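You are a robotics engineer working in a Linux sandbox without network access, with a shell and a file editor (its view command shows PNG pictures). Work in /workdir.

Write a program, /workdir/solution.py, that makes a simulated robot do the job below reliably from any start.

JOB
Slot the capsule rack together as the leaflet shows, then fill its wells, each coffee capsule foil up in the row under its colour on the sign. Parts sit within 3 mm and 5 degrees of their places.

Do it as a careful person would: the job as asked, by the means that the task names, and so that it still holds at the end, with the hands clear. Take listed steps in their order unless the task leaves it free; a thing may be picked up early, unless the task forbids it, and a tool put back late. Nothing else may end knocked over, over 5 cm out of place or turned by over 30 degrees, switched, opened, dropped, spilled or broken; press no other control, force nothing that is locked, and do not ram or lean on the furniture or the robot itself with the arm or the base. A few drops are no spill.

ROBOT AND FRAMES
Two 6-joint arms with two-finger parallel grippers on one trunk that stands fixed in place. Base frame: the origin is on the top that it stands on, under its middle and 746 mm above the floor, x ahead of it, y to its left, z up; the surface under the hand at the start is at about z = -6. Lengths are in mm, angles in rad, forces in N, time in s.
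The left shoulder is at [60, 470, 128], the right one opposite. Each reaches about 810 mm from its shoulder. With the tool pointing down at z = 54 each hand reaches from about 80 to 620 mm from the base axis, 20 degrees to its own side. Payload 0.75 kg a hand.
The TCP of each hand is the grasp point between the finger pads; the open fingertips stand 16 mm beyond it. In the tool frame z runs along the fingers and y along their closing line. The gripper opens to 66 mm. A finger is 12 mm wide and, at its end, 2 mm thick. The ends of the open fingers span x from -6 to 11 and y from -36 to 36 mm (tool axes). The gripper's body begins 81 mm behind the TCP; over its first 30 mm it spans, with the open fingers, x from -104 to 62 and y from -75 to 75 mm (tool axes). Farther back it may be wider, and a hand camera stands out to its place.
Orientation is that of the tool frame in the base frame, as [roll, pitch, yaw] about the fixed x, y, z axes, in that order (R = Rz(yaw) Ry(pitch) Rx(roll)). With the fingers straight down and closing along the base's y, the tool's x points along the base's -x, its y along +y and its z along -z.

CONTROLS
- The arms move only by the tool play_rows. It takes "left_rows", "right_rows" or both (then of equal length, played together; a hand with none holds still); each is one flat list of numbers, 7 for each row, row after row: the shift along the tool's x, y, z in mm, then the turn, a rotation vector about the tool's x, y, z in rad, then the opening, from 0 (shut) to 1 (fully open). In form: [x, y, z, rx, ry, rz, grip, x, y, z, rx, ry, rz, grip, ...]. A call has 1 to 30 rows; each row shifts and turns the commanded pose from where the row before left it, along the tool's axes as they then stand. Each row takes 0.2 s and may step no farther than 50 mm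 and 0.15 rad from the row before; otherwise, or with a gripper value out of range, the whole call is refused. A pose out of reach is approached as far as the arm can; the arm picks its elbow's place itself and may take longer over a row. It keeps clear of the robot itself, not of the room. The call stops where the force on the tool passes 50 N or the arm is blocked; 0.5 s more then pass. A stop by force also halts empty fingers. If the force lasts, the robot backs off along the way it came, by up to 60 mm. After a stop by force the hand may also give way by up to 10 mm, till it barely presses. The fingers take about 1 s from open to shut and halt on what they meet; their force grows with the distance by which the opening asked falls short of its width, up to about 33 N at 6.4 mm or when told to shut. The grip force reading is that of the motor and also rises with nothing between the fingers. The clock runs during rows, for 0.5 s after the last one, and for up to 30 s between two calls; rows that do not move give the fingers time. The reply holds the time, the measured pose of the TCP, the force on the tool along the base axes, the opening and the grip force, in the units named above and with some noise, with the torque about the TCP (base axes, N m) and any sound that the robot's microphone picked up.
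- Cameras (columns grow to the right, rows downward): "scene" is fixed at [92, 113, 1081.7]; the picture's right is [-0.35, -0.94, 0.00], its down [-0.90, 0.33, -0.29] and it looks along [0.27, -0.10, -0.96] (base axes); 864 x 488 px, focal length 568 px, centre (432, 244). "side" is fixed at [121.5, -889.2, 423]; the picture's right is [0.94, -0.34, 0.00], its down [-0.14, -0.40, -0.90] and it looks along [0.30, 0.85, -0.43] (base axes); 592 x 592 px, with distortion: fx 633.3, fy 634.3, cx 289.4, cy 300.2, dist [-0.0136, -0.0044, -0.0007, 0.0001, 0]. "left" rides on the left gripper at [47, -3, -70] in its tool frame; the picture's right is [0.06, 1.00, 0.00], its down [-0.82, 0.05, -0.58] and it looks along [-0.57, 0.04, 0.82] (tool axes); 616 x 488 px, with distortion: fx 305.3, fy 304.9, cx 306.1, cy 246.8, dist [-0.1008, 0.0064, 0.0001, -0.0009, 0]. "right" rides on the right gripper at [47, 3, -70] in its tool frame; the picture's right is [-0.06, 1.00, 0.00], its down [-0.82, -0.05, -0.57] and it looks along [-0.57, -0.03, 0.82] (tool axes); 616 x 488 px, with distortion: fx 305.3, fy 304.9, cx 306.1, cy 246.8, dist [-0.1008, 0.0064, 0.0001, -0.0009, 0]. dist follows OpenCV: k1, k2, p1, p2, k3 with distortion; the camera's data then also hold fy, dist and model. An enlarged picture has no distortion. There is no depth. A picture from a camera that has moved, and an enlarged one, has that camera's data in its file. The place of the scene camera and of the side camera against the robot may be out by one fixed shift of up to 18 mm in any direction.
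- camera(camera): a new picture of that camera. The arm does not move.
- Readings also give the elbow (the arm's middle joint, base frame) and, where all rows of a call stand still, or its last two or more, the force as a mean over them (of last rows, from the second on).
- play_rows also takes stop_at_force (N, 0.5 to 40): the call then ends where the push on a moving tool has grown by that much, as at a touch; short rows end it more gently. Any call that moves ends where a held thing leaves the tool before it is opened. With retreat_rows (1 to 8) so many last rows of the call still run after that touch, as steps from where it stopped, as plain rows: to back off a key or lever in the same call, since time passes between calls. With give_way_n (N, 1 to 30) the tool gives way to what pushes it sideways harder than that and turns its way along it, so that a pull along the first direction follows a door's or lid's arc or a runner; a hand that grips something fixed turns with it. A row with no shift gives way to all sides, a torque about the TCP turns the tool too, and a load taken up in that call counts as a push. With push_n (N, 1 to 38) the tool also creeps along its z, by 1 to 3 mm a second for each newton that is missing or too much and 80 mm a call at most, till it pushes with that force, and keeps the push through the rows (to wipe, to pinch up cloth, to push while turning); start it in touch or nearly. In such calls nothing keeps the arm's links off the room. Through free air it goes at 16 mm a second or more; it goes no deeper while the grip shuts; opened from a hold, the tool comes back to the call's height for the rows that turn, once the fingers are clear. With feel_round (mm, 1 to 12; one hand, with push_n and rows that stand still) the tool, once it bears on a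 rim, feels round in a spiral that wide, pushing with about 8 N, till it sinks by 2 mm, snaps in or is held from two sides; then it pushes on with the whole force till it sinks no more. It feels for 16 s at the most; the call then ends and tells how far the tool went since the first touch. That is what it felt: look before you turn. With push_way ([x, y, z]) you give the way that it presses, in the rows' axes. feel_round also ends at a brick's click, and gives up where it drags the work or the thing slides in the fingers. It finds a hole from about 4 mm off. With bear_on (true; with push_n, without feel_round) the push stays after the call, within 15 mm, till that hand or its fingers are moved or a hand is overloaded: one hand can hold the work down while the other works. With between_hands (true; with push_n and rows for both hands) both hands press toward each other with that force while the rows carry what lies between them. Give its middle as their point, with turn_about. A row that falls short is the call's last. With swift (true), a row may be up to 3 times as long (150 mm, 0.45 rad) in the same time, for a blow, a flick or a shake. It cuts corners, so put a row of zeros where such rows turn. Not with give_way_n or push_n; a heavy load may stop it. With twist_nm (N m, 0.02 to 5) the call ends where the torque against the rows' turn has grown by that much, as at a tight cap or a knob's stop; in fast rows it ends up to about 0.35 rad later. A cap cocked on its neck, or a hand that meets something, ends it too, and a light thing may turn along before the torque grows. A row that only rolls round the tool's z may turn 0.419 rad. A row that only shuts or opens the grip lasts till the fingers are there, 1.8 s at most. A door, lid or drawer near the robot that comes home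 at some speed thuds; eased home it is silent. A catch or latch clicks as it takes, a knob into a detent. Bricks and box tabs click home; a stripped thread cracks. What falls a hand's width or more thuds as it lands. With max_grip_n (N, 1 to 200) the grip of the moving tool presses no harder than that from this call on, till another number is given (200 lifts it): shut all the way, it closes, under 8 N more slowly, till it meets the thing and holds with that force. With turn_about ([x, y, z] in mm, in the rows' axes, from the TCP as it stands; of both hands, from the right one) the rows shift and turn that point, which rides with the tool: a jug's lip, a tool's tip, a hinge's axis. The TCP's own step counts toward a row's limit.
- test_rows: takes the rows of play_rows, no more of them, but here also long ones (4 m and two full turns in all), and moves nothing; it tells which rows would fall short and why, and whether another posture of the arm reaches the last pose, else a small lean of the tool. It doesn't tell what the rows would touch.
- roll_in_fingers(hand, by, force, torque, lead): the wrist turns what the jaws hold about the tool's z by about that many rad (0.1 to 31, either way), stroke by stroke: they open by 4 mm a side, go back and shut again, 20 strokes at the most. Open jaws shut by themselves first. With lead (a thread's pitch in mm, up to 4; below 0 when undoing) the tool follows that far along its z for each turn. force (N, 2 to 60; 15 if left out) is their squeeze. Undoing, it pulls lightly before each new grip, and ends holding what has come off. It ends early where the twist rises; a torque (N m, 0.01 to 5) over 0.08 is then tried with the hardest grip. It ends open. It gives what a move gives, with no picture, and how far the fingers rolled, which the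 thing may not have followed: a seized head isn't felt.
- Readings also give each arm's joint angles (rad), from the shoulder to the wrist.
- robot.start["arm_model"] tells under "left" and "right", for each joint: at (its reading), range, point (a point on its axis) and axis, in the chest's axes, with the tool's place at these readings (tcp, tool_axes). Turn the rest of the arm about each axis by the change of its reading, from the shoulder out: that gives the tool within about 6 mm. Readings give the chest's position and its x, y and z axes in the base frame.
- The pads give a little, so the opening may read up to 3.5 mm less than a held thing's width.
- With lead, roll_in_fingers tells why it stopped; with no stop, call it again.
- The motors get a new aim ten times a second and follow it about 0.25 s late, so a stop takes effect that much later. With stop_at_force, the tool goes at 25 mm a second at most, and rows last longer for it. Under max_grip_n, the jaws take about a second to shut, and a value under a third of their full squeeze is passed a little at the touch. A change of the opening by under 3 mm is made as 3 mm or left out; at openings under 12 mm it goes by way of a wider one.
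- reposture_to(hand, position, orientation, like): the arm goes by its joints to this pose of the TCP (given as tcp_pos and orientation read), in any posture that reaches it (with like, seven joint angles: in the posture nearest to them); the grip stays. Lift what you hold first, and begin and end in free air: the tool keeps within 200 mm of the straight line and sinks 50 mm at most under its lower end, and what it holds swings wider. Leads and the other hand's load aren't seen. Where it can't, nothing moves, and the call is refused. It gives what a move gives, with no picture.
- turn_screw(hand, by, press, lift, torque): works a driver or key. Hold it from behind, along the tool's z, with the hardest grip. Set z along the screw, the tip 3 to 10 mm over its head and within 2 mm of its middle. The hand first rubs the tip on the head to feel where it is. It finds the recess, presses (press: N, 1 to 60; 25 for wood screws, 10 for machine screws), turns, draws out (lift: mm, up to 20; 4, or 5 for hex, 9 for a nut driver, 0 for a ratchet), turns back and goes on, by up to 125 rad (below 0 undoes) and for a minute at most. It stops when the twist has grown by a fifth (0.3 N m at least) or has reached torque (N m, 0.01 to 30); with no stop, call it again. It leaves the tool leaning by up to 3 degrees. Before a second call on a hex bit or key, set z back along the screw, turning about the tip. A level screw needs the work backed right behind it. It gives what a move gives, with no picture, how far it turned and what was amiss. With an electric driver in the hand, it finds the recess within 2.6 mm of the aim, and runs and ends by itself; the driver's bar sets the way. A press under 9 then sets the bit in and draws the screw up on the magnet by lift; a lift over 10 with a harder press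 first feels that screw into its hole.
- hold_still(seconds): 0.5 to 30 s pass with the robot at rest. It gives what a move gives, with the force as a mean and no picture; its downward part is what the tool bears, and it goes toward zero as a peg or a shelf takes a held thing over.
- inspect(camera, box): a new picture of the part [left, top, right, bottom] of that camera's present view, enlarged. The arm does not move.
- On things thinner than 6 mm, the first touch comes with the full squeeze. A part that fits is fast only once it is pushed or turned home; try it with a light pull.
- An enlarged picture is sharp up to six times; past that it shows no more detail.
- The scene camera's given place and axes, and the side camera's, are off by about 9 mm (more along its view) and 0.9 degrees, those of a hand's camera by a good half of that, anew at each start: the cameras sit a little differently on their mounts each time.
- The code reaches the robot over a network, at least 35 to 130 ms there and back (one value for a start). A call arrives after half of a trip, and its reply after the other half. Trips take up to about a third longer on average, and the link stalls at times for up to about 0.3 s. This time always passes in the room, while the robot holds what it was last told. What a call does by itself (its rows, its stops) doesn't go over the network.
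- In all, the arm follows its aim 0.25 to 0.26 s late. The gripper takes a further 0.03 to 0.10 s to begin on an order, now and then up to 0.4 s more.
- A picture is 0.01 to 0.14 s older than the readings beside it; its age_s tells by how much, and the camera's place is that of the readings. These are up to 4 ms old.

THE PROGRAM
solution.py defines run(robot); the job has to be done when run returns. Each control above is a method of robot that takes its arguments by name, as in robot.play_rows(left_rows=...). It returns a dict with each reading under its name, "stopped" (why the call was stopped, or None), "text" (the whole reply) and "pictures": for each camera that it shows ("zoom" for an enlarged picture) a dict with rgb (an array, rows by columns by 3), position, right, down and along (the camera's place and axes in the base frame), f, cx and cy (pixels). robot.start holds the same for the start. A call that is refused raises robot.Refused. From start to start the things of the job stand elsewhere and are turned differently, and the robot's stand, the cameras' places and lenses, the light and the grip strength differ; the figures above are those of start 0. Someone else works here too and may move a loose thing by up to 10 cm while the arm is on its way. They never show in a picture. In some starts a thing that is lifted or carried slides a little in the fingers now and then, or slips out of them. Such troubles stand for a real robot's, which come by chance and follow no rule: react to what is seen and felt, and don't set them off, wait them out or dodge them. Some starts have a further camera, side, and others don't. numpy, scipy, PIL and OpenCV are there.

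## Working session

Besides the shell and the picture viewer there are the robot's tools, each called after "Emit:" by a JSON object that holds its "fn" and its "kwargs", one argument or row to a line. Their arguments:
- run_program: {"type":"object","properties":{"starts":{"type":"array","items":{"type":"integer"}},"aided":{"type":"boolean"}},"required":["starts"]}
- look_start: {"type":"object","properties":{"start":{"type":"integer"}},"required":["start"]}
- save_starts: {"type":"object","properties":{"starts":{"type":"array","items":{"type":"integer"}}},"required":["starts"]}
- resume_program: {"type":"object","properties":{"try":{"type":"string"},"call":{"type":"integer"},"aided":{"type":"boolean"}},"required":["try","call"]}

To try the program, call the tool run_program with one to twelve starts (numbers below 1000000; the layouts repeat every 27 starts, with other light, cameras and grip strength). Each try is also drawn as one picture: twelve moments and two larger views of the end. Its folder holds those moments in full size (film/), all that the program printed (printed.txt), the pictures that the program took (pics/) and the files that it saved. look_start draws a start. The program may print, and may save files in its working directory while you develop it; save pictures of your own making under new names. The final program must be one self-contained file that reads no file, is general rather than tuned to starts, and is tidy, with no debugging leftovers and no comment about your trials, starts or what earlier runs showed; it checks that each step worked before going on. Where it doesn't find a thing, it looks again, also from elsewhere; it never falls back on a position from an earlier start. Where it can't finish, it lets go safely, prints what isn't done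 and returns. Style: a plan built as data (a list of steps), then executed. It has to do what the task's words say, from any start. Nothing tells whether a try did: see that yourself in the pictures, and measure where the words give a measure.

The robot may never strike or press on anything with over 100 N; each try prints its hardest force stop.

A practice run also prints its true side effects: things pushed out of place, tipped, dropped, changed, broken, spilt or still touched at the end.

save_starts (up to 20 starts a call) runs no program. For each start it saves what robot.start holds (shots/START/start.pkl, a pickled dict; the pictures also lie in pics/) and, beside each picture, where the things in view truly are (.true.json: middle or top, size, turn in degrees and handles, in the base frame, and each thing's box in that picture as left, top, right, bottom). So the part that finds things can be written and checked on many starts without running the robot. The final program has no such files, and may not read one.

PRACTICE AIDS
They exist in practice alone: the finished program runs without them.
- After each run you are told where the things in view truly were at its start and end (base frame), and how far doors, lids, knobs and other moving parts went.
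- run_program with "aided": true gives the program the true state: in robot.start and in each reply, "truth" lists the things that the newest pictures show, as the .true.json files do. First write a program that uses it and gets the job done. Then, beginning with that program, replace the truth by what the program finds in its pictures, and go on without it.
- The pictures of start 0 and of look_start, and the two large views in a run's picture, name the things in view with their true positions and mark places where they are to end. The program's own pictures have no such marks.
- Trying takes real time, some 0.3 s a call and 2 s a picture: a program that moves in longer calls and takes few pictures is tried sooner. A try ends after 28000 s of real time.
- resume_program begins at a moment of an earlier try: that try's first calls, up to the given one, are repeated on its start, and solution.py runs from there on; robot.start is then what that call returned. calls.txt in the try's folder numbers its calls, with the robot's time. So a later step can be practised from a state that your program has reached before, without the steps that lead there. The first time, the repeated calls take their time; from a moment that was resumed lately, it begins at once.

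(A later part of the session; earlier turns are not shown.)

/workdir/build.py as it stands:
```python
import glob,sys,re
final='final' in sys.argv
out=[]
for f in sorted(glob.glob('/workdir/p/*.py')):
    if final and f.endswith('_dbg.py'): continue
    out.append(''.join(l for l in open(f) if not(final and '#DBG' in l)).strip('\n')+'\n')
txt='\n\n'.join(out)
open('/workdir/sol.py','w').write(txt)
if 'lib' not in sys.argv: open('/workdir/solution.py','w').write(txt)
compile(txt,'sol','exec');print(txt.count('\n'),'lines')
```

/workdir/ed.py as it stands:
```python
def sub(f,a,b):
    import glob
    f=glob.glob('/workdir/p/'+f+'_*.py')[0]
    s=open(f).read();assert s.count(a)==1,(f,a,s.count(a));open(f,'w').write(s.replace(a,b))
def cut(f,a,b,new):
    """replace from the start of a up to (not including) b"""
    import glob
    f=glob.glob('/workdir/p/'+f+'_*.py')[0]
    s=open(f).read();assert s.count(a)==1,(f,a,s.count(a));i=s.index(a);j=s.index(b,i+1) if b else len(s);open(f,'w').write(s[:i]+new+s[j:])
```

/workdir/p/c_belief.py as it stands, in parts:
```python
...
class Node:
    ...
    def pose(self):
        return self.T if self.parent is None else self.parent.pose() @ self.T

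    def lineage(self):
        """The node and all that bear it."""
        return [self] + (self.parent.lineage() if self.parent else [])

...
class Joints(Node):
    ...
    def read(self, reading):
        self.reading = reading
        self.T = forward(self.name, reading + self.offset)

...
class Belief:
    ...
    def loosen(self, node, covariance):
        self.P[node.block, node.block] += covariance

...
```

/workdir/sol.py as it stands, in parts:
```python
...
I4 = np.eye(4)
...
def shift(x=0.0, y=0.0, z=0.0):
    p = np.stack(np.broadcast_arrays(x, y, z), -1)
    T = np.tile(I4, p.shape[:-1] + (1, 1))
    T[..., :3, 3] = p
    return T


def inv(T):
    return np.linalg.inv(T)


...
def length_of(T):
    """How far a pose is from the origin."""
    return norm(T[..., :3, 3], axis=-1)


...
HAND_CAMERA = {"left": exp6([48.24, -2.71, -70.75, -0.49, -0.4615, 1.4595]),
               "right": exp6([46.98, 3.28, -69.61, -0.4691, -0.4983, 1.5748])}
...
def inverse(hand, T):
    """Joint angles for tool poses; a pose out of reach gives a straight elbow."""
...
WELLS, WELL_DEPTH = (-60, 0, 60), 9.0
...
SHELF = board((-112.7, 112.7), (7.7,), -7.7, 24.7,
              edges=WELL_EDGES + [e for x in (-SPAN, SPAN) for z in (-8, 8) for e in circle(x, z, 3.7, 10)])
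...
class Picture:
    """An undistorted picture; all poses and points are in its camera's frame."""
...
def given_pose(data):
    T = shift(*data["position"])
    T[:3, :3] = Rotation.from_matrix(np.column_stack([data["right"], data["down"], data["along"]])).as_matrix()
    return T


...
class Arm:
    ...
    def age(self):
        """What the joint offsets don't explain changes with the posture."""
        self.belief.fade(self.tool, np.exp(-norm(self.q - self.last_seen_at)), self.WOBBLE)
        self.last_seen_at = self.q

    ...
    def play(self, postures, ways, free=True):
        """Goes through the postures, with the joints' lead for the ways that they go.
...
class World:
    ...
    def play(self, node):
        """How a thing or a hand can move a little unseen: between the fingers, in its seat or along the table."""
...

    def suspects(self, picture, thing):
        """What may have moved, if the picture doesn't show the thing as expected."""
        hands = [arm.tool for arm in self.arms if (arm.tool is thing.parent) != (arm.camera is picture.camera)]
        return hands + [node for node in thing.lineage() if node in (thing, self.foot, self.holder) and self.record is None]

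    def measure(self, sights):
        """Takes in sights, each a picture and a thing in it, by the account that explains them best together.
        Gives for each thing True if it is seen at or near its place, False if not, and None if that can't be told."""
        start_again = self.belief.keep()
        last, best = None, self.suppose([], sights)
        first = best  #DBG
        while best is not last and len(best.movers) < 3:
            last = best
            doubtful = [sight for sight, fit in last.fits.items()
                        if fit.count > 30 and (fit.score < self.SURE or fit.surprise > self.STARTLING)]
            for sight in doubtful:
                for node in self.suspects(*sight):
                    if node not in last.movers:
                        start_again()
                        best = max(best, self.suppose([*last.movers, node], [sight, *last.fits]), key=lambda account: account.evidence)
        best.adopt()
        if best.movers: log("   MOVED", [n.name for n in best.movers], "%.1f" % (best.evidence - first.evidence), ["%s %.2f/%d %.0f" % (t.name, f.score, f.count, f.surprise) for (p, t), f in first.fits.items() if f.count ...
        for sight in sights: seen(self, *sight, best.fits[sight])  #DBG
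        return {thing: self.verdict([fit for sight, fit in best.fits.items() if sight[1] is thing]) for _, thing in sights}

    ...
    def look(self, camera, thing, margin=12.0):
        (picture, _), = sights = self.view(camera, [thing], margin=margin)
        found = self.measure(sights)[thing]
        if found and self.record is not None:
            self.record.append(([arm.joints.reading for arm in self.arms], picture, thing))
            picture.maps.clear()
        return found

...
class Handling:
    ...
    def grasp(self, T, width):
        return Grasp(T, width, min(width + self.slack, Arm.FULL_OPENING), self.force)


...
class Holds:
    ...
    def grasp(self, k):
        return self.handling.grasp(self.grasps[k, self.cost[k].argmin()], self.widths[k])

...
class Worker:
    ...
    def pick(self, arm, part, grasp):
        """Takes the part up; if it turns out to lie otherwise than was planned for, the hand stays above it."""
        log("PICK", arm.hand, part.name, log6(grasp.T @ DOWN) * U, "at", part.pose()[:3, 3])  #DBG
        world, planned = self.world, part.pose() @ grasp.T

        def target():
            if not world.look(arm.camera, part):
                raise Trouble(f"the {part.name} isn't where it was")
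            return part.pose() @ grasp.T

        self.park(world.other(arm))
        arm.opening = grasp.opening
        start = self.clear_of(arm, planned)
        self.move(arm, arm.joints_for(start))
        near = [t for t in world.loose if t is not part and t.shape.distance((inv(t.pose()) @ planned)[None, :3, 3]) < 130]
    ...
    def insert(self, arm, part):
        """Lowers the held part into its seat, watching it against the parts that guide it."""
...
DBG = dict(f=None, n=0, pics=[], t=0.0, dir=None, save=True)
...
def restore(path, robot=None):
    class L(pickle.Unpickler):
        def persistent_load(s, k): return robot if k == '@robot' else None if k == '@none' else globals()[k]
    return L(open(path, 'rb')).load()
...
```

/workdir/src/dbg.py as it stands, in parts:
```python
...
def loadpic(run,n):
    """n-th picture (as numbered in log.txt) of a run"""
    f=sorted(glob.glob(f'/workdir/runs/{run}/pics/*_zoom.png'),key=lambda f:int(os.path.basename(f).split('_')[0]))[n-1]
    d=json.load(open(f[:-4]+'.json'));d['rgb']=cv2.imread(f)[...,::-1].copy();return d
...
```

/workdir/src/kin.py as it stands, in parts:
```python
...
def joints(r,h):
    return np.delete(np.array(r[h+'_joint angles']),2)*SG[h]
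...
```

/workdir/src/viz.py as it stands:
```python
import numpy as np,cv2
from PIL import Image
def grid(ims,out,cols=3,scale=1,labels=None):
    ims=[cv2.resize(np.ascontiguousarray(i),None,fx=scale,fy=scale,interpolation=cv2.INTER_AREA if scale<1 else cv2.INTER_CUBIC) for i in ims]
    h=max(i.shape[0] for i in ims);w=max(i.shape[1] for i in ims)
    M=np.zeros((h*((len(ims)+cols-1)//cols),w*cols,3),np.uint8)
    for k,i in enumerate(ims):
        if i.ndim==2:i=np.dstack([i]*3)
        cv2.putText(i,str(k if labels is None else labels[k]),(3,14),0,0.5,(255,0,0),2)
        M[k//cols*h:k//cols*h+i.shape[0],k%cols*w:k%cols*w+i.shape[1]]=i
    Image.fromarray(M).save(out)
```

Emit:
{"fn": "run_program", "kwargs": {
  "starts": [213,214,216,217,218,219,220,221,222,223]
}}

```text
start 213: the program ran to its end; ended at 1258 s after 931 calls; force stops 0; side effects: none; picture: runs/021_start213/film.png
truly, at the start (base frame, mm): slate foot middle [384.0, 85.0, 7.0], turned -83.0 degrees; stepped side middle [517.0, 413.0, 88.0], turned -83.0 degrees; stepped side middle [471.0, 408.0, 88.0], turned -83.0 degrees; cross rail middle [386.0, 398.0, 23.0], turned -83.0 degrees; flavour sign middle [428.0, 403.0, 39.0], turned -83.0 degrees; capsule shelf middle [312.0, 389.0, 8.0], turned -82.0 degrees; coffee capsule middle [439.0, -104.0, 12.0], turned -83.0 degrees; coffee capsule middle [456.0, -251.0, 12.0], turned 11.0 degrees; coffee capsule middle [567.0, -17.0, 12.0], turned 22.0 degrees; capsule shelf middle [231.0, 374.0, 8.0], turned -85.0 degrees; coffee capsule middle [515.0, -170.0, 12.0], turned 152.0 degrees; coffee capsule middle [574.0, -88.0, 12.0], turned -67.0 degrees; coffee capsule middle [506.0, -96.0, 12.0], turned 105.0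 degrees; capsule shelf middle [380.0, -222.0, 8.0], turned -84.0 degrees; coffee capsule middle [532.0, -317.0, 12.0], turned -114.0 degrees; coffee capsule middle [403.0, -387.0, 9.0], turned 86.0 degrees
truly, at the end (base frame, mm): slate foot middle [385.0, 85.0, 7.0], turned -83.0 degrees; stepped side middle [396.0, -9.0, 84.0], turned 7.0 degrees; stepped side middle [375.0, 180.0, 84.0], turned 7.0 degrees; cross rail middle [387.0, 86.0, 70.0], turned 97.0 degrees; flavour sign middle [489.0, 98.0, 163.0], turned -84.0 degrees; capsule shelf middle [454.0, 93.0, 118.0], turned 96.0 degrees; coffee capsule middle [461.0, 33.0, 129.0], turned -149.0 degrees; coffee capsule middle [349.0, 81.0, 81.0], turned 81.0 degrees; coffee capsule middle [447.0, 152.0, 129.0], turned 141.0 degrees; capsule shelf middle [402.0, 87.0, 94.0], turned 96.0 degrees; coffee capsule middle [409.0, 28.0, 105.0], turned 100.0 degrees; coffee capsule middle [403.0, 86.0, 105.0], turned -92.0 degrees; coffee capsule middle [396.0, 147.0, 105.0], turned 55.0 degrees; capsule shelf middle [298.0, 76.0, 46.0], turned 96.0 degrees; coffee capsule middle [305.0, 17.0, 57.0], turned -151.0 degrees; coffee capsule middle [454.0, 92.0, 129.0], turned 176.0 degrees
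capsule 2 of the third shelf: the orange capsule 1 isn't where it was
The rack is built and filled.

start 214: the program ran to its end; ended at 1052 s after 831 calls; force stops 0; side effects: none; picture: runs/021_start214/film.png
truly, at the start (base frame, mm): slate foot middle [336.0, -11.0, 10.0], turned -91.0 degrees; stepped side middle [510.0, 297.0, 91.0], turned -91.0 degrees; stepped side middle [464.0, 298.0, 91.0], turned -91.0 degrees; cross rail middle [378.0, 299.0, 26.0], turned -91.0 degrees; flavour sign middle [420.0, 298.0, 42.0], turned -91.0 degrees; capsule shelf middle [304.0, 299.0, 11.0], turned -89.0 degrees; coffee capsule middle [366.0, -206.0, 15.0], turned -91.0 degrees; coffee capsule middle [364.0, -354.0, 15.0], turned 3.0 degrees; coffee capsule middle [365.0, -280.0, 15.0], turned -44.0 degrees; capsule shelf middle [127.0, 270.0, 8.0], turned -28.0 degrees; coffee capsule middle [433.0, -281.0, 15.0], turned 144.0 degrees; coffee capsule middle [502.0, -208.0, 15.0], turned -75.0 degrees; coffee capsule middle [431.0, -180.0, 15.0], turned -170.0 degrees; capsule shelf middle [292.0, -316.0, 11.0], turned -92.0 degrees; coffee capsule middle [431.0, -429.0, 15.0], turned -122.0 degrees; coffee capsule middle [363.0, -428.0, 15.0], turned 50.0 degrees
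truly, at the end (base frame, mm): slate foot middle [336.0, -11.0, 10.0], turned -91.0 degrees; stepped side middle [335.0, -106.0, 87.0], turned -1.0 degrees; stepped side middle [337.0, 84.0, 87.0], turned -1.0 degrees; cross rail middle [338.0, -11.0, 73.0], turned 89.0 degrees; flavour sign middle [440.0, -12.0, 166.0], turned -90.0 degrees; capsule shelf middle [353.0, -11.0, 97.0], turned 89.0 degrees; coffee capsule middle [405.0, 49.0, 132.0], turned 177.0 degrees; coffee capsule middle [353.0, -11.0, 108.0], turned 120.0 degrees; coffee capsule middle [354.0, 49.0, 108.0], turned 45.0 degrees; capsule shelf middle [249.0, -9.0, 49.0], turned -91.0 degrees; coffee capsule middle [352.0, -71.0, 108.0], turned -174.0 degrees; coffee capsule middle [404.0, -11.0, 132.0], turned -46.0 degrees; coffee capsule middle [405.0, -71.0, 132.0], turned 70.0 degrees; capsule shelf middle [405.0, -11.0, 121.0], turned 90.0 degrees; coffee capsule middle [250.0, 51.0, 60.0], turned 150.0 degrees; coffee capsule middle [301.0, -10.0, 84.0], turned -161.0 degrees
The rack is built and filled.

start 216: the program ran to its end; ended at 1222 s after 885 calls; force stops 0; side effects: none; picture: runs/021_start216/film.png
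truly, at the start (base frame, mm): slate foot middle [368.0, 34.0, 9.0], turned -95.0 degrees; stepped side middle [523.0, 315.0, 90.0], turned -91.0 degrees; stepped side middle [477.0, 315.0, 90.0], turned -91.0 degrees; cross rail middle [391.0, 316.0, 25.0], turned -91.0 degrees; flavour sign middle [433.0, 316.0, 41.0], turned -91.0 degrees; capsule shelf middle [145.0, 251.0, 7.0], turned -103.0 degrees; coffee capsule middle [378.0, -189.0, 14.0], turned -91.0 degrees; coffee capsule middle [377.0, -337.0, 14.0], turned 3.0 degrees; coffee capsule middle [378.0, -263.0, 14.0], turned -44.0 degrees; capsule shelf middle [291.0, 366.0, 10.0], turned 96.0 degrees; coffee capsule middle [446.0, -263.0, 14.0], turned 144.0 degrees; coffee capsule middle [514.0, -190.0, 14.0], turned -75.0 degrees; coffee capsule middle [446.0, -189.0, 14.0], turned 97.0 degrees; capsule shelf middle [305.0, -298.0, 10.0], turned -92.0 degrees; coffee capsule middle [265.0, -468.0, 10.0], turned -107.0 degrees; coffee capsule middle [376.0, -410.0, 14.0], turned 50.0 degrees
truly, at the end (base frame, mm): slate foot middle [368.0, 34.0, 9.0], turned -95.0 degrees; stepped side middle [360.0, -61.0, 86.0], turned -5.0 degrees; stepped side middle [377.0, 128.0, 86.0], turned -5.0 degrees; cross rail middle [370.0, 34.0, 73.0], turned 85.0 degrees; flavour sign middle [472.0, 24.0, 165.0], turned -95.0 degrees; capsule shelf middle [437.0, 28.0, 120.0], turned 85.0 degrees; coffee capsule middle [275.0, -19.0, 59.0], turned 12.0 degrees; coffee capsule middle [385.0, 33.0, 107.0], turned 104.0 degrees; coffee capsule middle [391.0, 92.0, 107.0], turned 10.0 degrees; capsule shelf middle [385.0, 32.0, 96.0], turned -95.0 degrees; coffee capsule middle [379.0, -27.0, 107.0], turned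 170.0 degrees; coffee capsule middle [437.0, 28.0, 131.0], turned -39.0 degrees; coffee capsule middle [432.0, -31.0, 131.0], turned 126.0 degrees; capsule shelf middle [333.0, 37.0, 72.0], turned 85.0 degrees; coffee capsule middle [443.0, 88.0, 131.0], turned 40.0 degrees; coffee capsule middle [332.0, 37.0, 83.0], turned -37.0 degrees
capsule 1 of the top shelf: the purple capsule 4 isn't where it was
capsule 2 of the third shelf: the purple capsule 1 isn't where it was
The rack is built and filled.

start 217: the program ran to its end; ended at 692 s after 495 calls; force stops 0; side effects: rack shelf2 is still touched; picture: runs/021_start217/film.png
truly, at the start (base frame, mm): slate foot middle [377.0, 61.0, 11.0], turned -17.0 degrees; stepped side middle [547.0, 356.0, 92.0], turned -90.0 degrees; stepped side middle [501.0, 356.0, 92.0], turned -90.0 degrees; cross rail middle [415.0, 356.0, 27.0], turned -90.0 degrees; flavour sign middle [457.0, 356.0, 43.0], turned -90.0 degrees; capsule shelf middle [341.0, 356.0, 12.0], turned -89.0 degrees; coffee capsule middle [408.0, -149.0, 16.0], turned -90.0 degrees; coffee capsule middle [408.0, -297.0, 16.0], turned 4.0 degrees; coffee capsule middle [408.0, -223.0, 16.0], turned -43.0 degrees; capsule shelf middle [172.0, 316.0, 10.0], turned 178.0 degrees; coffee capsule middle [476.0, -223.0, 16.0], turned 145.0 degrees; coffee capsule middle [544.0, -149.0, 16.0], turned -74.0 degrees; coffee capsule middle [476.0, -149.0, 16.0], turned 98.0 degrees; capsule shelf middle [336.0, -259.0, 12.0], turned -91.0 degrees; coffee capsule middle [475.0, -371.0, 16.0], turned -121.0 degrees; coffee capsule middle [407.0, -371.0, 16.0], turned 51.0 degrees
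truly, at the end (base frame, mm): slate foot middle [377.0, 62.0, 11.0], turned -17.0 degrees; stepped side middle [468.0, 34.0, 88.0], turned 73.0 degrees; stepped side middle [287.0, 91.0, 88.0], turned 73.0 degrees; cross rail middle [378.0, 63.0, 74.0], turned -17.0 degrees; flavour sign middle [409.0, 162.0, 167.0], turned -17.0 degrees; capsule shelf middle [398.0, 127.0, 122.0], turned 163.0 degrees; coffee capsule middle [408.0, -149.0, 16.0], turned -90.0 degrees; coffee capsule middle [408.0, -297.0, 16.0], turned 4.0 degrees; coffee capsule middle [408.0, -223.0, 16.0], turned -43.0 degrees; capsule shelf middle [383.0, 79.0, 98.0], turned -17.0 degrees; coffee capsule middle [476.0, -223.0, 16.0], turned 145.0 degrees; coffee capsule middle [544.0, -149.0, 16.0], turned -74.0 degrees; coffee capsule middle [476.0, -149.0, 16.0], turned 98.0 degrees; capsule shelf middle [310.0, 47.0, 85.0], turned -17.0 degrees; coffee capsule middle [475.0, -371.0, 16.0], turned -121.0 degrees; coffee capsule middle [407.0, -371.0, 16.0], turned 51.0 degrees
third shelf: the shelf 3 isn't where it should be
third shelf: the shelf 3 isn't seen in the fingers
third shelf: the shelf 3 isn't where it should be
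third shelf: the shelf 3 isn't seen in the fingers
third shelf: the shelf 3 isn't seen in the fingers

start 218: the program ran to its end; ended at 1202 s after 943 calls; force stops 0; side effects: none; picture: runs/021_start218/film.png
truly, at the start (base frame, mm): slate foot middle [431.0, 45.0, 7.0], turned -90.0 degrees; stepped side middle [570.0, 344.0, 88.0], turned -91.0 degrees; stepped side middle [524.0, 345.0, 88.0], turned -91.0 degrees; cross rail middle [438.0, 346.0, 23.0], turned -91.0 degrees; flavour sign middle [480.0, 345.0, 39.0], turned -91.0 degrees; capsule shelf middle [259.0, 410.0, 8.0], turned 32.0 degrees; coffee capsule middle [422.0, -159.0, 12.0], turned -91.0 degrees; coffee capsule middle [419.0, -307.0, 12.0], turned 3.0 degrees; coffee capsule middle [420.0, -233.0, 12.0], turned -44.0 degrees; capsule shelf middle [200.0, 248.0, 6.0], turned 13.0 degrees; coffee capsule middle [488.0, -234.0, 12.0], turned 144.0 degrees; coffee capsule middle [558.0, -161.0, 12.0], turned -75.0 degrees; coffee capsule middle [490.0, -160.0, 12.0], turned 97.0 degrees; capsule shelf middle [348.0, -267.0, 8.0], turned -92.0 degrees; coffee capsule middle [486.0, -382.0, 12.0], turned -122.0 degrees; coffee capsule middle [418.0, -381.0, 12.0], turned 50.0 degrees
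truly, at the end (base frame, mm): slate foot middle [432.0, 45.0, 7.0], turned -90.0 degrees; stepped side middle [433.0, -50.0, 84.0], turned 0.0 degrees; stepped side middle [432.0, 140.0, 84.0], turned 0.0 degrees; cross rail middle [434.0, 45.0, 70.0], turned -90.0 degrees; flavour sign middle [537.0, 45.0, 163.0], turned -90.0 degrees; capsule shelf middle [345.0, 44.0, 46.0], turned 90.0 degrees; coffee capsule middle [501.0, -15.0, 129.0], turned -177.0 degrees; coffee capsule middle [449.0, 43.0, 105.0], turned -62.0 degrees; coffee capsule middle [397.0, 104.0, 81.0], turned -120.0 degrees; capsule shelf middle [501.0, 45.0, 118.0], turned -90.0 degrees; coffee capsule middle [449.0, -16.0, 105.0], turned 83.0 degrees; coffee capsule middle [501.0, 45.0, 129.0], turned -108.0 degrees; coffee capsule middle [501.0, 105.0, 129.0], turned -170.0 degrees; capsule shelf middle [396.0, 44.0, 70.0], turned 90.0 degrees; coffee capsule middle [345.0, 105.0, 57.0], turned -34.0 degrees; coffee capsule middle [396.0, 44.0, 81.0], turned -25.0 degrees
third shelf: the right arm was stopped: stopped in row 5 (right hand): the held thing left the tool; the commanded pose is now the measured one
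bottom shelf: the side 1 isn't where it should be
The rack is built and filled.

start 219: the program ran to its end; ended at 991 s after 832 calls; force stops 0; side effects: none; picture: runs/021_start219/film.png
truly, at the start (base frame, mm): slate foot middle [332.0, 24.0, 7.0], turned -90.0 degrees; stepped side middle [503.0, 333.0, 88.0], turned -90.0 degrees; stepped side middle [457.0, 333.0, 88.0], turned -90.0 degrees; cross rail middle [371.0, 334.0, 23.0], turned -90.0 degrees; flavour sign middle [413.0, 333.0, 39.0], turned -90.0 degrees; capsule shelf middle [297.0, 334.0, 8.0], turned -89.0 degrees; coffee capsule middle [363.0, -171.0, 12.0], turned -90.0 degrees; coffee capsule middle [363.0, -319.0, 12.0], turned 4.0 degrees; coffee capsule middle [363.0, -245.0, 12.0], turned -43.0 degrees; capsule shelf middle [93.0, 235.0, 4.0], turned -55.0 degrees; coffee capsule middle [431.0, -246.0, 12.0], turned 145.0 degrees; coffee capsule middle [499.0, -172.0, 12.0], turned -74.0 degrees; coffee capsule middle [431.0, -172.0, 12.0], turned 98.0 degrees; capsule shelf middle [291.0, -281.0, 8.0], turned -91.0 degrees; coffee capsule middle [431.0, -394.0, 12.0], turned -121.0 degrees; coffee capsule middle [312.0, -448.0, 8.0], turned 109.0 degrees
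truly, at the end (base frame, mm): slate foot middle [332.0, 24.0, 7.0], turned -90.0 degrees; stepped side middle [332.0, -71.0, 84.0], turned 0.0 degrees; stepped side middle [332.0, 119.0, 84.0], turned 0.0 degrees; cross rail middle [333.0, 24.0, 70.0], turned 90.0 degrees; flavour sign middle [436.0, 24.0, 163.0], turned -90.0 degrees; capsule shelf middle [401.0, 24.0, 118.0], turned 90.0 degrees; coffee capsule middle [401.0, -36.0, 129.0], turned 158.0 degrees; coffee capsule middle [348.0, 23.0, 105.0], turned 83.0 degrees; coffee capsule middle [348.0, 83.0, 105.0], turned 40.0 degrees; capsule shelf middle [297.0, 24.0, 70.0], turned 90.0 degrees; coffee capsule middle [349.0, -36.0, 105.0], turned -173.0 degrees; coffee capsule middle [401.0, 24.0, 129.0], turned -168.0 degrees; coffee capsule middle [401.0, 84.0, 129.0], turned 36.0 degrees; capsule shelf middle [349.0, 23.0, 94.0], turned 90.0 degrees; coffee capsule middle [245.0, -35.0, 57.0], turned 61.0 degrees; coffee capsule middle [245.0, 24.0, 57.0], turned -86.0 degrees
The rack is built and filled.

start 220: the program ran to its end; ended at 1143 s after 845 calls; force stops 0; side effects: none; picture: runs/021_start220/film.png
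truly, at the start (base frame, mm): slate foot middle [369.0, 62.0, 10.0], turned -86.0 degrees; stepped side middle [519.0, 383.0, 91.0], turned -86.0 degrees; stepped side middle [473.0, 380.0, 91.0], turned -86.0 degrees; cross rail middle [388.0, 374.0, 26.0], turned -86.0 degrees; flavour sign middle [430.0, 377.0, 42.0], turned -86.0 degrees; capsule shelf middle [314.0, 369.0, 11.0], turned -85.0 degrees; coffee capsule middle [414.0, -130.0, 15.0], turned -86.0 degrees; coffee capsule middle [424.0, -278.0, 15.0], turned 8.0 degrees; coffee capsule middle [419.0, -204.0, 15.0], turned -39.0 degrees; capsule shelf middle [149.0, 259.0, 3.0], turned 95.0 degrees; coffee capsule middle [487.0, -200.0, 15.0], turned 149.0 degrees; coffee capsule middle [549.0, -74.0, 15.0], turned 165.0 degrees; coffee capsule middle [482.0, -126.0, 15.0], turned 102.0 degrees; capsule shelf middle [350.0, -245.0, 11.0], turned -87.0 degrees; coffee capsule middle [497.0, -347.0, 15.0], turned -117.0 degrees; coffee capsule middle [429.0, -352.0, 15.0], turned 55.0 degrees
truly, at the end (base frame, mm): slate foot middle [369.0, 62.0, 10.0], turned -86.0 degrees; stepped side middle [376.0, -32.0, 87.0], turned 4.0 degrees; stepped side middle [364.0, 157.0, 87.0], turned 4.0 degrees; cross rail middle [371.0, 62.0, 74.0], turned 94.0 degrees; flavour sign middle [474.0, 69.0, 166.0], turned -86.0 degrees; capsule shelf middle [438.0, 67.0, 121.0], turned 94.0 degrees; coffee capsule middle [434.0, 128.0, 132.0], turned -127.0 degrees; coffee capsule middle [386.0, 63.0, 108.0], turned 73.0 degrees; coffee capsule middle [390.0, 4.0, 108.0], turned -124.0 degrees; capsule shelf middle [386.0, 63.0, 97.0], turned -86.0 degrees; coffee capsule middle [382.0, 123.0, 108.0], turned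 -143.0 degrees; coffee capsule middle [439.0, 67.0, 132.0], turned 126.0 degrees; coffee capsule middle [443.0, 7.0, 132.0], turned 30.0 degrees; capsule shelf middle [335.0, 60.0, 73.0], turned 94.0 degrees; coffee capsule middle [278.0, 118.0, 60.0], turned -50.0 degrees; coffee capsule middle [334.0, 60.0, 84.0], turned -17.0 degrees
The rack is built and filled.

start 221: the program ran to its end; ended at 1124 s after 907 calls; force stops 0; side effects: none; picture: runs/021_start221/film.png
truly, at the start (base frame, mm): slate foot middle [337.0, -15.0, 11.0], turned -77.0 degrees; stepped side middle [524.0, 325.0, 92.0], turned -85.0 degrees; stepped side middle [478.0, 321.0, 92.0], turned -85.0 degrees; cross rail middle [393.0, 314.0, 27.0], turned -85.0 degrees; flavour sign middle [435.0, 317.0, 43.0], turned -85.0 degrees; capsule shelf middle [316.0, 368.0, 12.0], turned 99.0 degrees; coffee capsule middle [425.0, -190.0, 16.0], turned -85.0 degrees; coffee capsule middle [437.0, -337.0, 16.0], turned 9.0 degrees; coffee capsule middle [431.0, -264.0, 16.0], turned -38.0 degrees; capsule shelf middle [237.0, 297.0, 12.0], turned -87.0 degrees; coffee capsule middle [499.0, -258.0, 16.0], turned 150.0 degrees; coffee capsule middle [561.0, -140.0, 16.0], turned 50.0 degrees; coffee capsule middle [493.0, -185.0, 16.0], turned 103.0 degrees; capsule shelf middle [362.0, -305.0, 12.0], turned -86.0 degrees; coffee capsule middle [511.0, -406.0, 16.0], turned -116.0 degrees; coffee capsule middle [443.0, -411.0, 16.0], turned 56.0 degrees
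truly, at the end (base frame, mm): slate foot middle [338.0, -15.0, 11.0], turned -77.0 degrees; stepped side middle [360.0, -108.0, 88.0], turned 13.0 degrees; stepped side middle [317.0, 77.0, 88.0], turned 13.0 degrees; cross rail middle [339.0, -15.0, 75.0], turned 103.0 degrees; flavour sign middle [439.0, 9.0, 167.0], turned -77.0 degrees; capsule shelf middle [253.0, -36.0, 50.0], turned 103.0 degrees; coffee capsule middle [419.0, -58.0, 133.0], turned -149.0 degrees; coffee capsule middle [355.0, -11.0, 109.0], turned 91.0 degrees; coffee capsule middle [368.0, -69.0, 109.0], turned 3.0 degrees; capsule shelf middle [304.0, -24.0, 74.0], turned 103.0 degrees; coffee capsule middle [341.0, 47.0, 109.0], turned 101.0 degrees; coffee capsule middle [405.0, 1.0, 133.0], turned 6.0 degrees; coffee capsule middle [392.0, 59.0, 133.0], turned 22.0 degrees; capsule shelf middle [405.0, 1.0, 122.0], turned 103.0 degrees; coffee capsule middle [239.0, 22.0, 61.0], turned -43.0 degrees; coffee capsule middle [304.0, -23.0, 85.0], turned -68.0 degrees
The rack is built and filled.

start 222: the program ran to its end; ended at 1051 s after 838 calls; force stops 0; side effects: none; picture: runs/021_start222/film.png
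truly, at the start (base frame, mm): slate foot middle [357.0, 81.0, 8.0], turned -90.0 degrees; stepped side middle [530.0, 390.0, 89.0], turned -90.0 degrees; stepped side middle [484.0, 390.0, 89.0], turned -90.0 degrees; cross rail middle [398.0, 390.0, 24.0], turned -90.0 degrees; flavour sign middle [440.0, 390.0, 40.0], turned -90.0 degrees; capsule shelf middle [290.0, 365.0, 9.0], turned 83.0 degrees; coffee capsule middle [388.0, -115.0, 13.0], turned -90.0 degrees; coffee capsule middle [387.0, -263.0, 13.0], turned 4.0 degrees; coffee capsule middle [388.0, -189.0, 13.0], turned -43.0 degrees; capsule shelf middle [192.0, 378.0, 9.0], turned 88.0 degrees; coffee capsule middle [456.0, -189.0, 13.0], turned 145.0 degrees; coffee capsule middle [527.0, -91.0, 13.0], turned 135.0 degrees; coffee capsule middle [456.0, -115.0, 13.0], turned 98.0 degrees; capsule shelf middle [316.0, -224.0, 9.0], turned -91.0 degrees; coffee capsule middle [455.0, -337.0, 13.0], turned -121.0 degrees; coffee capsule middle [387.0, -337.0, 13.0], turned 51.0 degrees
truly, at the end (base frame, mm): slate foot middle [357.0, 81.0, 8.0], turned -90.0 degrees; stepped side middle [357.0, -15.0, 85.0], turned 0.0 degrees; stepped side middle [359.0, 175.0, 85.0], turned 0.0 degrees; cross rail middle [359.0, 81.0, 72.0], turned 90.0 degrees; flavour sign middle [462.0, 80.0, 164.0], turned -90.0 degrees; capsule shelf middle [427.0, 80.0, 119.0], turned -90.0 degrees; coffee capsule middle [426.0, 20.0, 130.0], turned -178.0 degrees; coffee capsule middle [375.0, 79.0, 106.0], turned 80.0 degrees; coffee capsule middle [427.0, 140.0, 130.0], turned 2.0 degrees; capsule shelf middle [375.0, 80.0, 95.0], turned -90.0 degrees; coffee capsule middle [375.0, 20.0, 106.0], turned 173.0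 degrees; coffee capsule middle [427.0, 81.0, 130.0], turned 106.0 degrees; coffee capsule middle [376.0, 140.0, 106.0], turned 10.0 degrees; capsule shelf middle [322.0, 81.0, 71.0], turned 90.0 degrees; coffee capsule middle [269.0, 140.0, 58.0], turned -179.0 degrees; coffee capsule middle [322.0, 81.0, 82.0], turned -25.0 degrees
The rack is built and filled.

start 223: the program ran to its end; ended at 985 s after 812 calls; force stops 0; side effects: none; picture: runs/021_start223/film.png
truly, at the start (base frame, mm): slate foot middle [340.0, 50.0, 10.0], turned -94.0 degrees; stepped side middle [532.0, 348.0, 91.0], turned -94.0 degrees; stepped side middle [486.0, 351.0, 91.0], turned -94.0 degrees; cross rail middle [400.0, 357.0, 26.0], turned -94.0 degrees; flavour sign middle [442.0, 354.0, 42.0], turned -94.0 degrees; capsule shelf middle [327.0, 362.0, 11.0], turned -93.0 degrees; coffee capsule middle [358.0, -146.0, 15.0], turned -94.0 degrees; coffee capsule middle [347.0, -294.0, 15.0], turned 0.0 degrees; coffee capsule middle [353.0, -220.0, 15.0], turned -47.0 degrees; capsule shelf middle [243.0, 363.0, 11.0], turned -96.0 degrees; coffee capsule middle [420.0, -225.0, 15.0], turned 141.0 degrees; coffee capsule middle [494.0, -156.0, 15.0], turned -78.0 degrees; coffee capsule middle [426.0, -151.0, 15.0], turned 94.0 degrees; capsule shelf middle [278.0, -251.0, 11.0], turned -95.0 degrees; coffee capsule middle [376.0, -423.0, 12.0], turned 70.0 degrees; coffee capsule middle [307.0, -418.0, 12.0], turned -138.0 degrees
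truly, at the end (base frame, mm): slate foot middle [340.0, 50.0, 10.0], turned -94.0 degrees; stepped side middle [334.0, -45.0, 87.0], turned -4.0 degrees; stepped side middle [347.0, 145.0, 87.0], turned -4.0 degrees; cross rail middle [342.0, 50.0, 73.0], turned 86.0 degrees; flavour sign middle [444.0, 43.0, 166.0], turned -94.0 degrees; capsule shelf middle [407.0, 45.0, 121.0], turned 86.0 degrees; coffee capsule middle [403.0, -15.0, 132.0], turned 163.0 degrees; coffee capsule middle [357.0, 50.0, 108.0], turned 85.0 degrees; coffee capsule middle [352.0, -10.0, 108.0], turned 6.0 degrees; capsule shelf middle [356.0, 50.0, 97.0], turned 86.0 degrees; coffee capsule middle [361.0, 110.0, 108.0], turned -163.0 degrees; coffee capsule middle [407.0, 45.0, 132.0], turned -37.0 degrees; coffee capsule middle [412.0, 105.0, 132.0], turned 142.0 degrees; capsule shelf middle [305.0, 53.0, 73.0], turned 86.0 degrees; coffee capsule middle [257.0, 116.0, 60.0], turned -163.0 degrees; coffee capsule middle [253.0, 57.0, 60.0], turned 41.0 degrees
The rack is built and filled.
```

```bash
cd /workdir; [ -d p_021 ] || cp -r p p_021; ./ins '021*' | awk '/==/ || /</ || /AGAIN/' | cut -c1-420
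```

```text
== 021_start213
200.1 5_0 PICKl 0.3 r-0.7 r1.9 AGAIN@271.0 -0.8 r-1.9 r-4.0 off 0.5 0.4 0.5 -2 1
460.6 9_0 PICKl <498.1 MOVED [shelf 1] 6.0 [shelf 1 0.47/222 19]> -4.5 off 0.1 -0.4 0.2 -2 -0
673.7 14_0 PICKr PICKr -1.2 r-1.6 r0.2 AGAIN@719.1 -5.7 off -0.3 -0.3 0. 1 8
917.0 18_0 PICKr <946.9 MOVED [foot] 0.1 [foot 0.53/154 0]> -5.3 off 0.2 0.1 0. -1 1
997.1 20_0 PICKr <1004.1 TROUBLE the orange c 1 isnt where it was> 
== 021_start214
471.3 10_0 PICKr <515.8 MOVED [left hand] 0.2 [foot 0.53/110 0, shelf 3 0.61/321 0]> -5.9 off 0.1 -0.3 -0. 2 -1
== 021_start216
343.5 8_0 PICKl <357.8 MOVED [shelf 2] 3.9 [shelf 2 0.46/259 4]> -8.3 off -0. 0.5 0.2 -1 -1
572.1 13_0 PICKr <590.0 TROUBLE the purple c 4 isnt where it was> 
662.3 14_0 PICKr <688.4 MOVED [right hand] 6.4 [shelf 2 0.65/52 32]> -5.3 off 0.4 0.3 -0.1 17 -2
938.9 20_0 PICKr <945.7 TROUBLE the purple c 1 isnt where it was> 
== 021_start217
493.1 10_0 PICKr <504.7 MOVED [shelf 3] 1.4 [shelf 3 0.14/343 0]> PICKr <527.5 TROUBLE the shelf 3 isnt where it should be> off -2.7 -9.2 68.6 -7 2
544.2 10_1 -0.3 r-0.0 r-0.2 AGAIN@588.8 <593.2 TROUBLE the shelf 3 isnt seen in the fingers> off -1.2 0.6 10.7 8 2
616.6 10_2 <626.0 TROUBLE the shelf 3 isnt where it should be> off -4.6 -7.4 72.1 22 -17
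626.0 10_3r PUTr <647.3 TROUBLE the shelf 3 isnt seen in the fingers> 
658.8 10_4 <691.1 TROUBLE the shelf 3 isnt seen in the fingers> off 6.2 -3.1 18. -3 -1
== 021_start218
369.9 8_0 PICKl <386.6 MOVED [shelf 3] 3.3 [shelf 3 0.43/274 0]> -6.2 off -0.3 -0. -0.3 2 1
473.8 10_0 PICKr <490.3 STOP time: 494.1> <490.3 TROUBLE the right arm was stopped: stopped in row 5 (right hand): the held thing left the tool; the comm> 
556.6 11_0 PICKl -6.2 <617.3 TROUBLE the side 1 isnt where it should be> off 0.1 0.8 -0. 6 -1
733.9 14_0 PICKr -4.8 <771.1 MOVED [foot] 2.0 [shelf 3 0.61/382 6]> off 0.1 0.3 0.1 3 1
== 021_start219
911.7 23_0 PICKr -4.2 <947.3 MOVED [shelf 1] 6.8 [shelf 1 0.72/116 29, shelf 1 0.51/299 15]> off -0.1 0.4 -0.3 -5 -8
== 021_start220
332.4 7_0 PICKl -4.2 -8.7 -6.3 <391.4 MOVED [foot] 29.3 [side 2 0.71/119 57, side 1 0.33/59 0, side 2 0.80/124 29, sign 0.85/269 73, side 1 0.> off -0.7 -0.2 -0.2 6 0
556.8 11_0 PICKr <570.5 MOVED [shelf 1] 0.1 [shelf 1 0.75/351 26]> -6.4 off 0.4 0.5 -0. -2 0
766.7 17_0 PICKr -1.7 r-1.8 r-0.3 AGAIN@807.3 -2.5 off 0.2 -0. 0. -2 1
== 021_start221
405.8 8_0 PICKr <439.0 MOVED [shelf 3] 9.2 [shelf 3 0.69/271 49]> -4.7 off -0.3 -0.7 0.3 -1 -1
730.5 15_0 PICKr -2.4 AGAIN@766.1 -2.3 off 0. 0.1 -0.1 -3 1
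== 021_start222
758.8 18_0 PICKr -2.5 <798.9 MOVED [shelf 3] 3.2 [shelf 3 0.48/295 6]> off 0.1 0.3 0.1 -1 -0
== 021_start223
```

```bash
cd /workdir && ./lg 021_start217 493 530 all; ./lg 021_start217 570 595 all | grep "shelf 3\|hand\|rub"
```

```text
 493.1 #179 scene foot 0.70/170 [-0.1 0. 0.2 -0.2 0.1 1.4] 1
 493.1 #179 scene side 2 0.83/68 [-0. -0. 0. -0.1 -0.1 -0.5] 0
 493.1 #179 scene shelf 1 0.74/146 [-0.1 0.1 -0. 1.6 1.9 -0.5] 0
 493.1 #180 right foot 0.66/88 [0.1 -0.1 0. 0.1 0.2 -0.1] 0
 493.1 #180 right side 1 0.86/63 [-0. 0.1 -0. -2.2 -0.1 0.] 0
 493.1 #180 right side 2 0.86/104 [0. -0.1 0. 2. 0.1 -0.5] 0
 493.1 #180 right shelf 1 0.78/242 [-0.2 -0.1 -0. -10.5 -2.7 -0.1] 2
 493.1 #181 left shelf 1 0.81/174 [0.1 -0.4 -0. 2.8 -0.6 -0.2] 1
 493.1 off [-0.4 -0.1 0.1 -6.4 -0.3 -0.9]
 493.1 ===== 10_0 third shelf cpu 43 calls 375
 493.1 PICK right shelf 3 [-30. -0.5 18.1 137. -137. 1566.4] at [ 329.8 -259.2 10.1]
 504.7 present {'shelf 4': [56], 'purple c 3': [99, 86], 'purple c 4': [96], 'orange c 4': [], 'teal c 4': [81]}
 504.7 MOVED ['shelf 3'] 1.4 ['shelf 3 0.14/343 0']
 504.7 #184 right shelf 3 0.49/393 [0.6 -14.5 -0.3 -9.3 3.9 -0.3] 8
 504.7 PICK right shelf 3 [-30. -0.5 18.1 137. -137. 1566.4] at [ 315.5 -259.4 9.8]
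 506.8 present {'shelf 4': [64], 'purple c 4': [93], 'orange c 4': [96], 'teal c 4': [80]}
 506.8 #187 right shelf 3 0.52/342 [-0. 0.2 0.3 13.3 -6.3 0.8] 1
 508.4 #188 right shelf 3 0.52/351 [0.2 0. -0.2 -4.7 1.6 -0.3] 1
 509.6 steer 1 [-0. 1.1 -0.2 -10.6 -1.5 -2.3]
 511.6 steer 1 [0.1 -0.1 0.6 2.9 4.3 -6.]
 511.6 grip 0 -> 21.7 28.5 None
 515.7 #189 right shelf 3 0.51/337 [-0.2 -0.3 -0.1 3.5 2.5 -0.1] 0
 515.7 in hand [-0.2 0.2 0.3 -0.9 -0.4 -1.5] 21.7
 515.7 INSERT right shelf 3
 527.5 #190 left shelf 3 0.45/256 [0.3 -0.4 1.1 -7.5 -0.8 -7.5] 1
 527.5 #191 right shelf 3 0.42/338 REJECT
 527.5 in hand [-0.1 0.2 0.6 -2. -7.5 -8.4] 21.7
 527.5 #192 scene foot 0.73/173 [-0. 0.1 0.1 0.1 -0.9 0.3] 0
 527.5 #192 scene side 1 0.86/20 [-0.2 0. -0. -0.4 -1.6 0.2] 1
 527.5 #192 scene side 2 0.74/52 [-0. 0.1 0.1 -0.1 0.1 -0.8] 0
 527.5 #192 scene shelf 3 0.36/108 REJECT
 527.5 #193 left foot 0.84/134 [-0.3 0.5 -0. 0.7 -0.7 1.2] 1
 527.5 #193 left side 1 0.84/65 [0.1 0.3 0.1 -0.2 2. -1.1] 1
 527.5 #193 left side 2 0.87/34 [0.3 0. -0.2 0.2 -0.7 0.3] 1
 527.5 #193 left shelf 3 0.45/191 [0. -0.1 -0.1 1. 2.3 0.9] 1
 527.5 #194 right foot 0.85/56 [0.1 0.8 0. 1.4 -0.4 1.2] 2
 527.5 #194 right side 1 0.96/50 [-0.6 0.1 -0. 0.6 1.1 1.6] 2
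 527.5 #194 right side 2 0.89/70 [-0.5 0. 0.1 -0.9 3. -1.4] 3
 527.5 #194 right shelf 3 0.41/337 REJECT
 527.5 off [-2.7 -9.2 68.6 -7.3 2.4 -5.6]
 527.5 TROUBLE the shelf 3 isn't where it should be
 527.5 ===== 10_1r third shelf cpu 48 calls 400
 573.9 #206 left shelf 3 0.52/233 [-0.1 0. -0. -2.9 3.2 1.] 0
 573.9 #207 right shelf 3 0.46/335 [0. 0.1 -0.2 2.3 2.3 -3.] 1
 573.9 in hand [-0.1 -0.1 0.5 -5.8 -9.1 -3.5] 21.7
 573.9 rub 1 [-0.4 0.8 10.6 5.9 4.7 -4.1] proud -0.3
 581.3 #208 left shelf 3 0.54/244 [-0.2 0.2 -0.3 -0.1 23. 0.8] 2
 581.3 #209 right shelf 3 0.44/343 [0.1 -0.1 -0.1 1.3 0. -0.9] 0
 581.3 in hand [0. 0.3 0.7 16.8 -8.1 -7.4] 21.7
 581.3 rub 30 [-0.3 -0.4 8.8 0.9 23.5 -7.5] proud -0.0
 588.8 #210 left shelf 3 0.53/239 [0. -0.2 0. -5.2 2.4 2.7] 0
 588.8 #211 right shelf 3 0.47/342 [-0. 0.2 -0.2 4. 1.9 -1.3] 1
 588.8 in hand [-0.1 0.3 0.7 20.9 -9.4 -6.2] 21.7
 588.8 rub 30 [-2.1 1.2 10.9 7.7 3.5 2.9] proud -0.2
 588.8 #212 scene shelf 3 0.35/102 REJECT
 588.8 #213 left shelf 3 0.57/197 [-0. 0.1 0.2 -2.2 -2. 1.8] 0
 588.8 #214 right shelf 3 0.46/341 [-0. -0. -0.2 2.1 0.8 -2.4] 1
 593.2 #215 left shelf 3 0.48/245 [-0.1 -0.1 -0.9 -0.4 15.3 -4.4] 1
 593.2 #216 right shelf 3 0.37/343 REJECT
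 593.2 #215 left shelf 3 0.56/247 [-0.3 -1.3 1.3 -298.7 -15.2 -5.3] 2
 593.2 #216 right shelf 3 0.44/340 [0.4 -0.2 -0.5 2.2 -0.3 1.1] 2
 593.2 #217 scene shelf 3 0.38/72 REJECT
 593.2 TROUBLE the shelf 3 isn't seen in the fingers
```

```bash
cd /workdir && ./sh 021_start217 184 189 190 208
```

```text
(no output)
```

View /tmp/a.png

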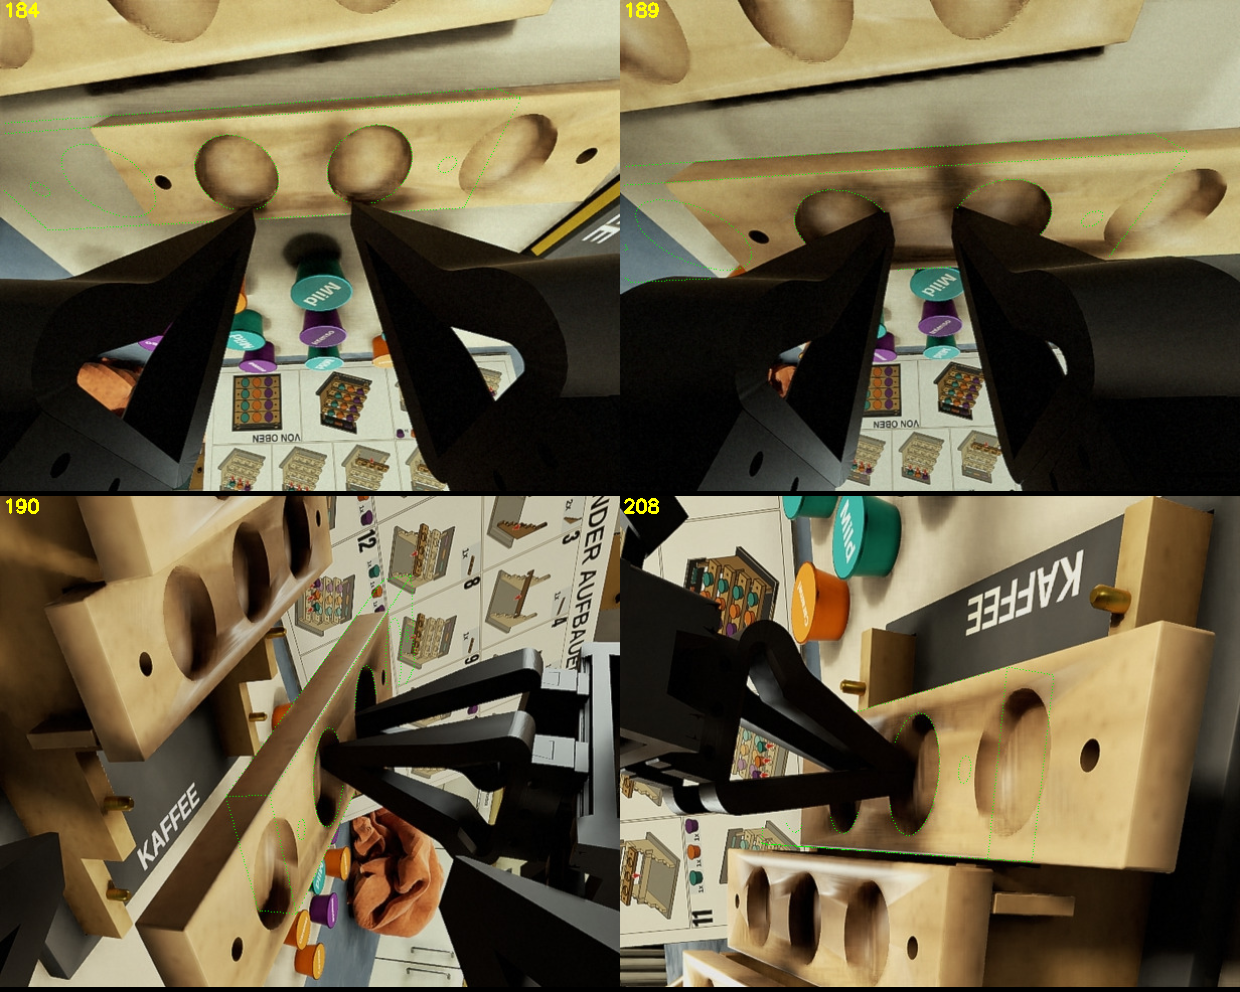

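```bash
cd /workdir && cat > e1.py <<'E'
from ed import *
cut('f','''    def suspects(self''','''    def measure(self''','''    def suspects(self, picture, thing):
        """What may have moved, and by about which step, if the picture doesn't show the thing as expected.
        A shelf that is off by one well still matches by half."""
        nodes = [arm.tool for arm in self.arms if (arm.tool is thing.parent) != (arm.camera is picture.camera)]
        nodes += [node for node in thing.lineage() if node in (thing, self.foot, self.holder) and self.record is None]
        free_shelf = thing.shape is SHELF and thing in nodes and self.foot not in nodes
        return [(node, I4) for node in nodes] + [(thing, shift(x)) for x in WELLS if x and free_shelf]

''')
sub('f','''                for node in self.suspects(*sight):
                    if node not in last.movers:
                        start_again()
''','''                for node, step in self.suspects(*sight):
                    if node not in last.movers:
                        start_again()
                        node.T = node.T @ step
''')
sub('h','''        world, planned = self.world, part.pose() @ grasp.T

        def target():
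            if not world.look(arm.camera, part):''','''        world, lay, planned = self.world, part.pose(), part.pose() @ grasp.T

        def target():
            if not world.look(arm.camera, part) or length_of(part.pose() - lay) > 11:''')
E
python e1.py; python build.py lib; cat > t57.py <<'E'
import sys;sys.path.insert(0,'src')
from dbg import *
DBG['save']=False;DBG['echo']=True
wk=restore('runs/021_start217/s/10_0.pkl')[0];w=wk.world;p=w.parts[6];a=w.arms[1]
d=loadpic('021_start217',184);a.joints.read(inverse(a.hand,given_pose(d)@inv(HAND_CAMERA[a.hand])));a.age();a.width=40
w.loosen(p,w.play(p));print(p.name,p.pose()[:3,3],w.measure([(Picture(a.camera,d),p)])[p],p.pose()[:3,3])
E
python t57.py; ./rec '021_start218' 14; ./lg 021_start218 617 618 all | grep "side 1"; ./rec 021_start216 40 | grep -v "PICK\|INSERT\|= "; grep -h "present" runs/021_start216/log.txt | awk '$1>940 && $1<950' | cut -c1-200
```

```text
2349 lines
   MOVED ['shelf 3'] 8.9 ['shelf 3 0.16/343 0']
     #0 right shelf 3 0.78/400 [  0.62 -14.46   0.01  -2.3    0.2    0.13] 8
shelf 3 [ 329.77 -259.22   10.07] True [ 317.19 -199.52   10.13]
== 021_start218
 490.3 TROUBLE the right arm was stopped: stopped in row 5 (right hand): the held thing le
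 490.3 = 10_1r 356
 503.1 found shelf 2 at [344.3 -266.2 7.8] [-0. 0. 1.] 0.75 182
 503.1 found shelf 2 at [344.3 -266. 7.7] [0. -0. 1.] 0.74 187
 513.4 found shelf 2 at [342.9 -266.3 7.6] [-0. 0. 1.] 0.84 188
 517.3 = 10_1 372
 517.3 PICK right
 529.6 INSERT right shelf 2
 556.6 = 11_0 411
 556.6 PICK left
 583.0 INSERT left shelf 4
 617.3 TROUBLE the side 1 isn't where it should be
 617.3 = 11_1r 457
 638.0 = 11_1 466
 617.3 #229 scene side 1 0.40/35 REJECT
 617.3 TROUBLE the side 1 isn't where it should be
 590.0 TROUBLE the purple c 4 isn't where it was
 598.7 found purple c 4 at [279.9 -462.6 22.8] [0. 0.4 0.9] 0.88 218
 598.7 found purple c 4 at [280.9 -460.8 27.8] [0. 0.8 0.7] 0.88 223
 616.5 found purple c 4 at [274.3 -471.6 26.4] [-0. 0.4 0.9] 0.86 224
 824.9 PUT right teal c 4 [109.3 -23.2 6.1]
 945.7 TROUBLE the purple c 1 isn't where it was
 953.9 found orange c 3 at [387.9 -413.5 14.1] [0. 0. 1.] 0.81 341
 953.9 found purple c 1 at [324.2 -120.8 14.1] [0. 0. 1.] 0.96 346
 953.9 found orange c 3 at [387.4 -416.8 22.6] [0. 0.8 0.7] 0.82 347
 980.5 found purple c 1 at [324.6 -122.5 14.2] [-0. 0. 1.] 0.73 348
 993.0 found orange c 3 at [386.3 -414.4 21.7] [0.1 0.6 0.8] 0.80 350
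 945.7    present {'purple capsule 1': [10], 'orange capsule 1': [86, 83], 'teal capsule 1': [83]}
```

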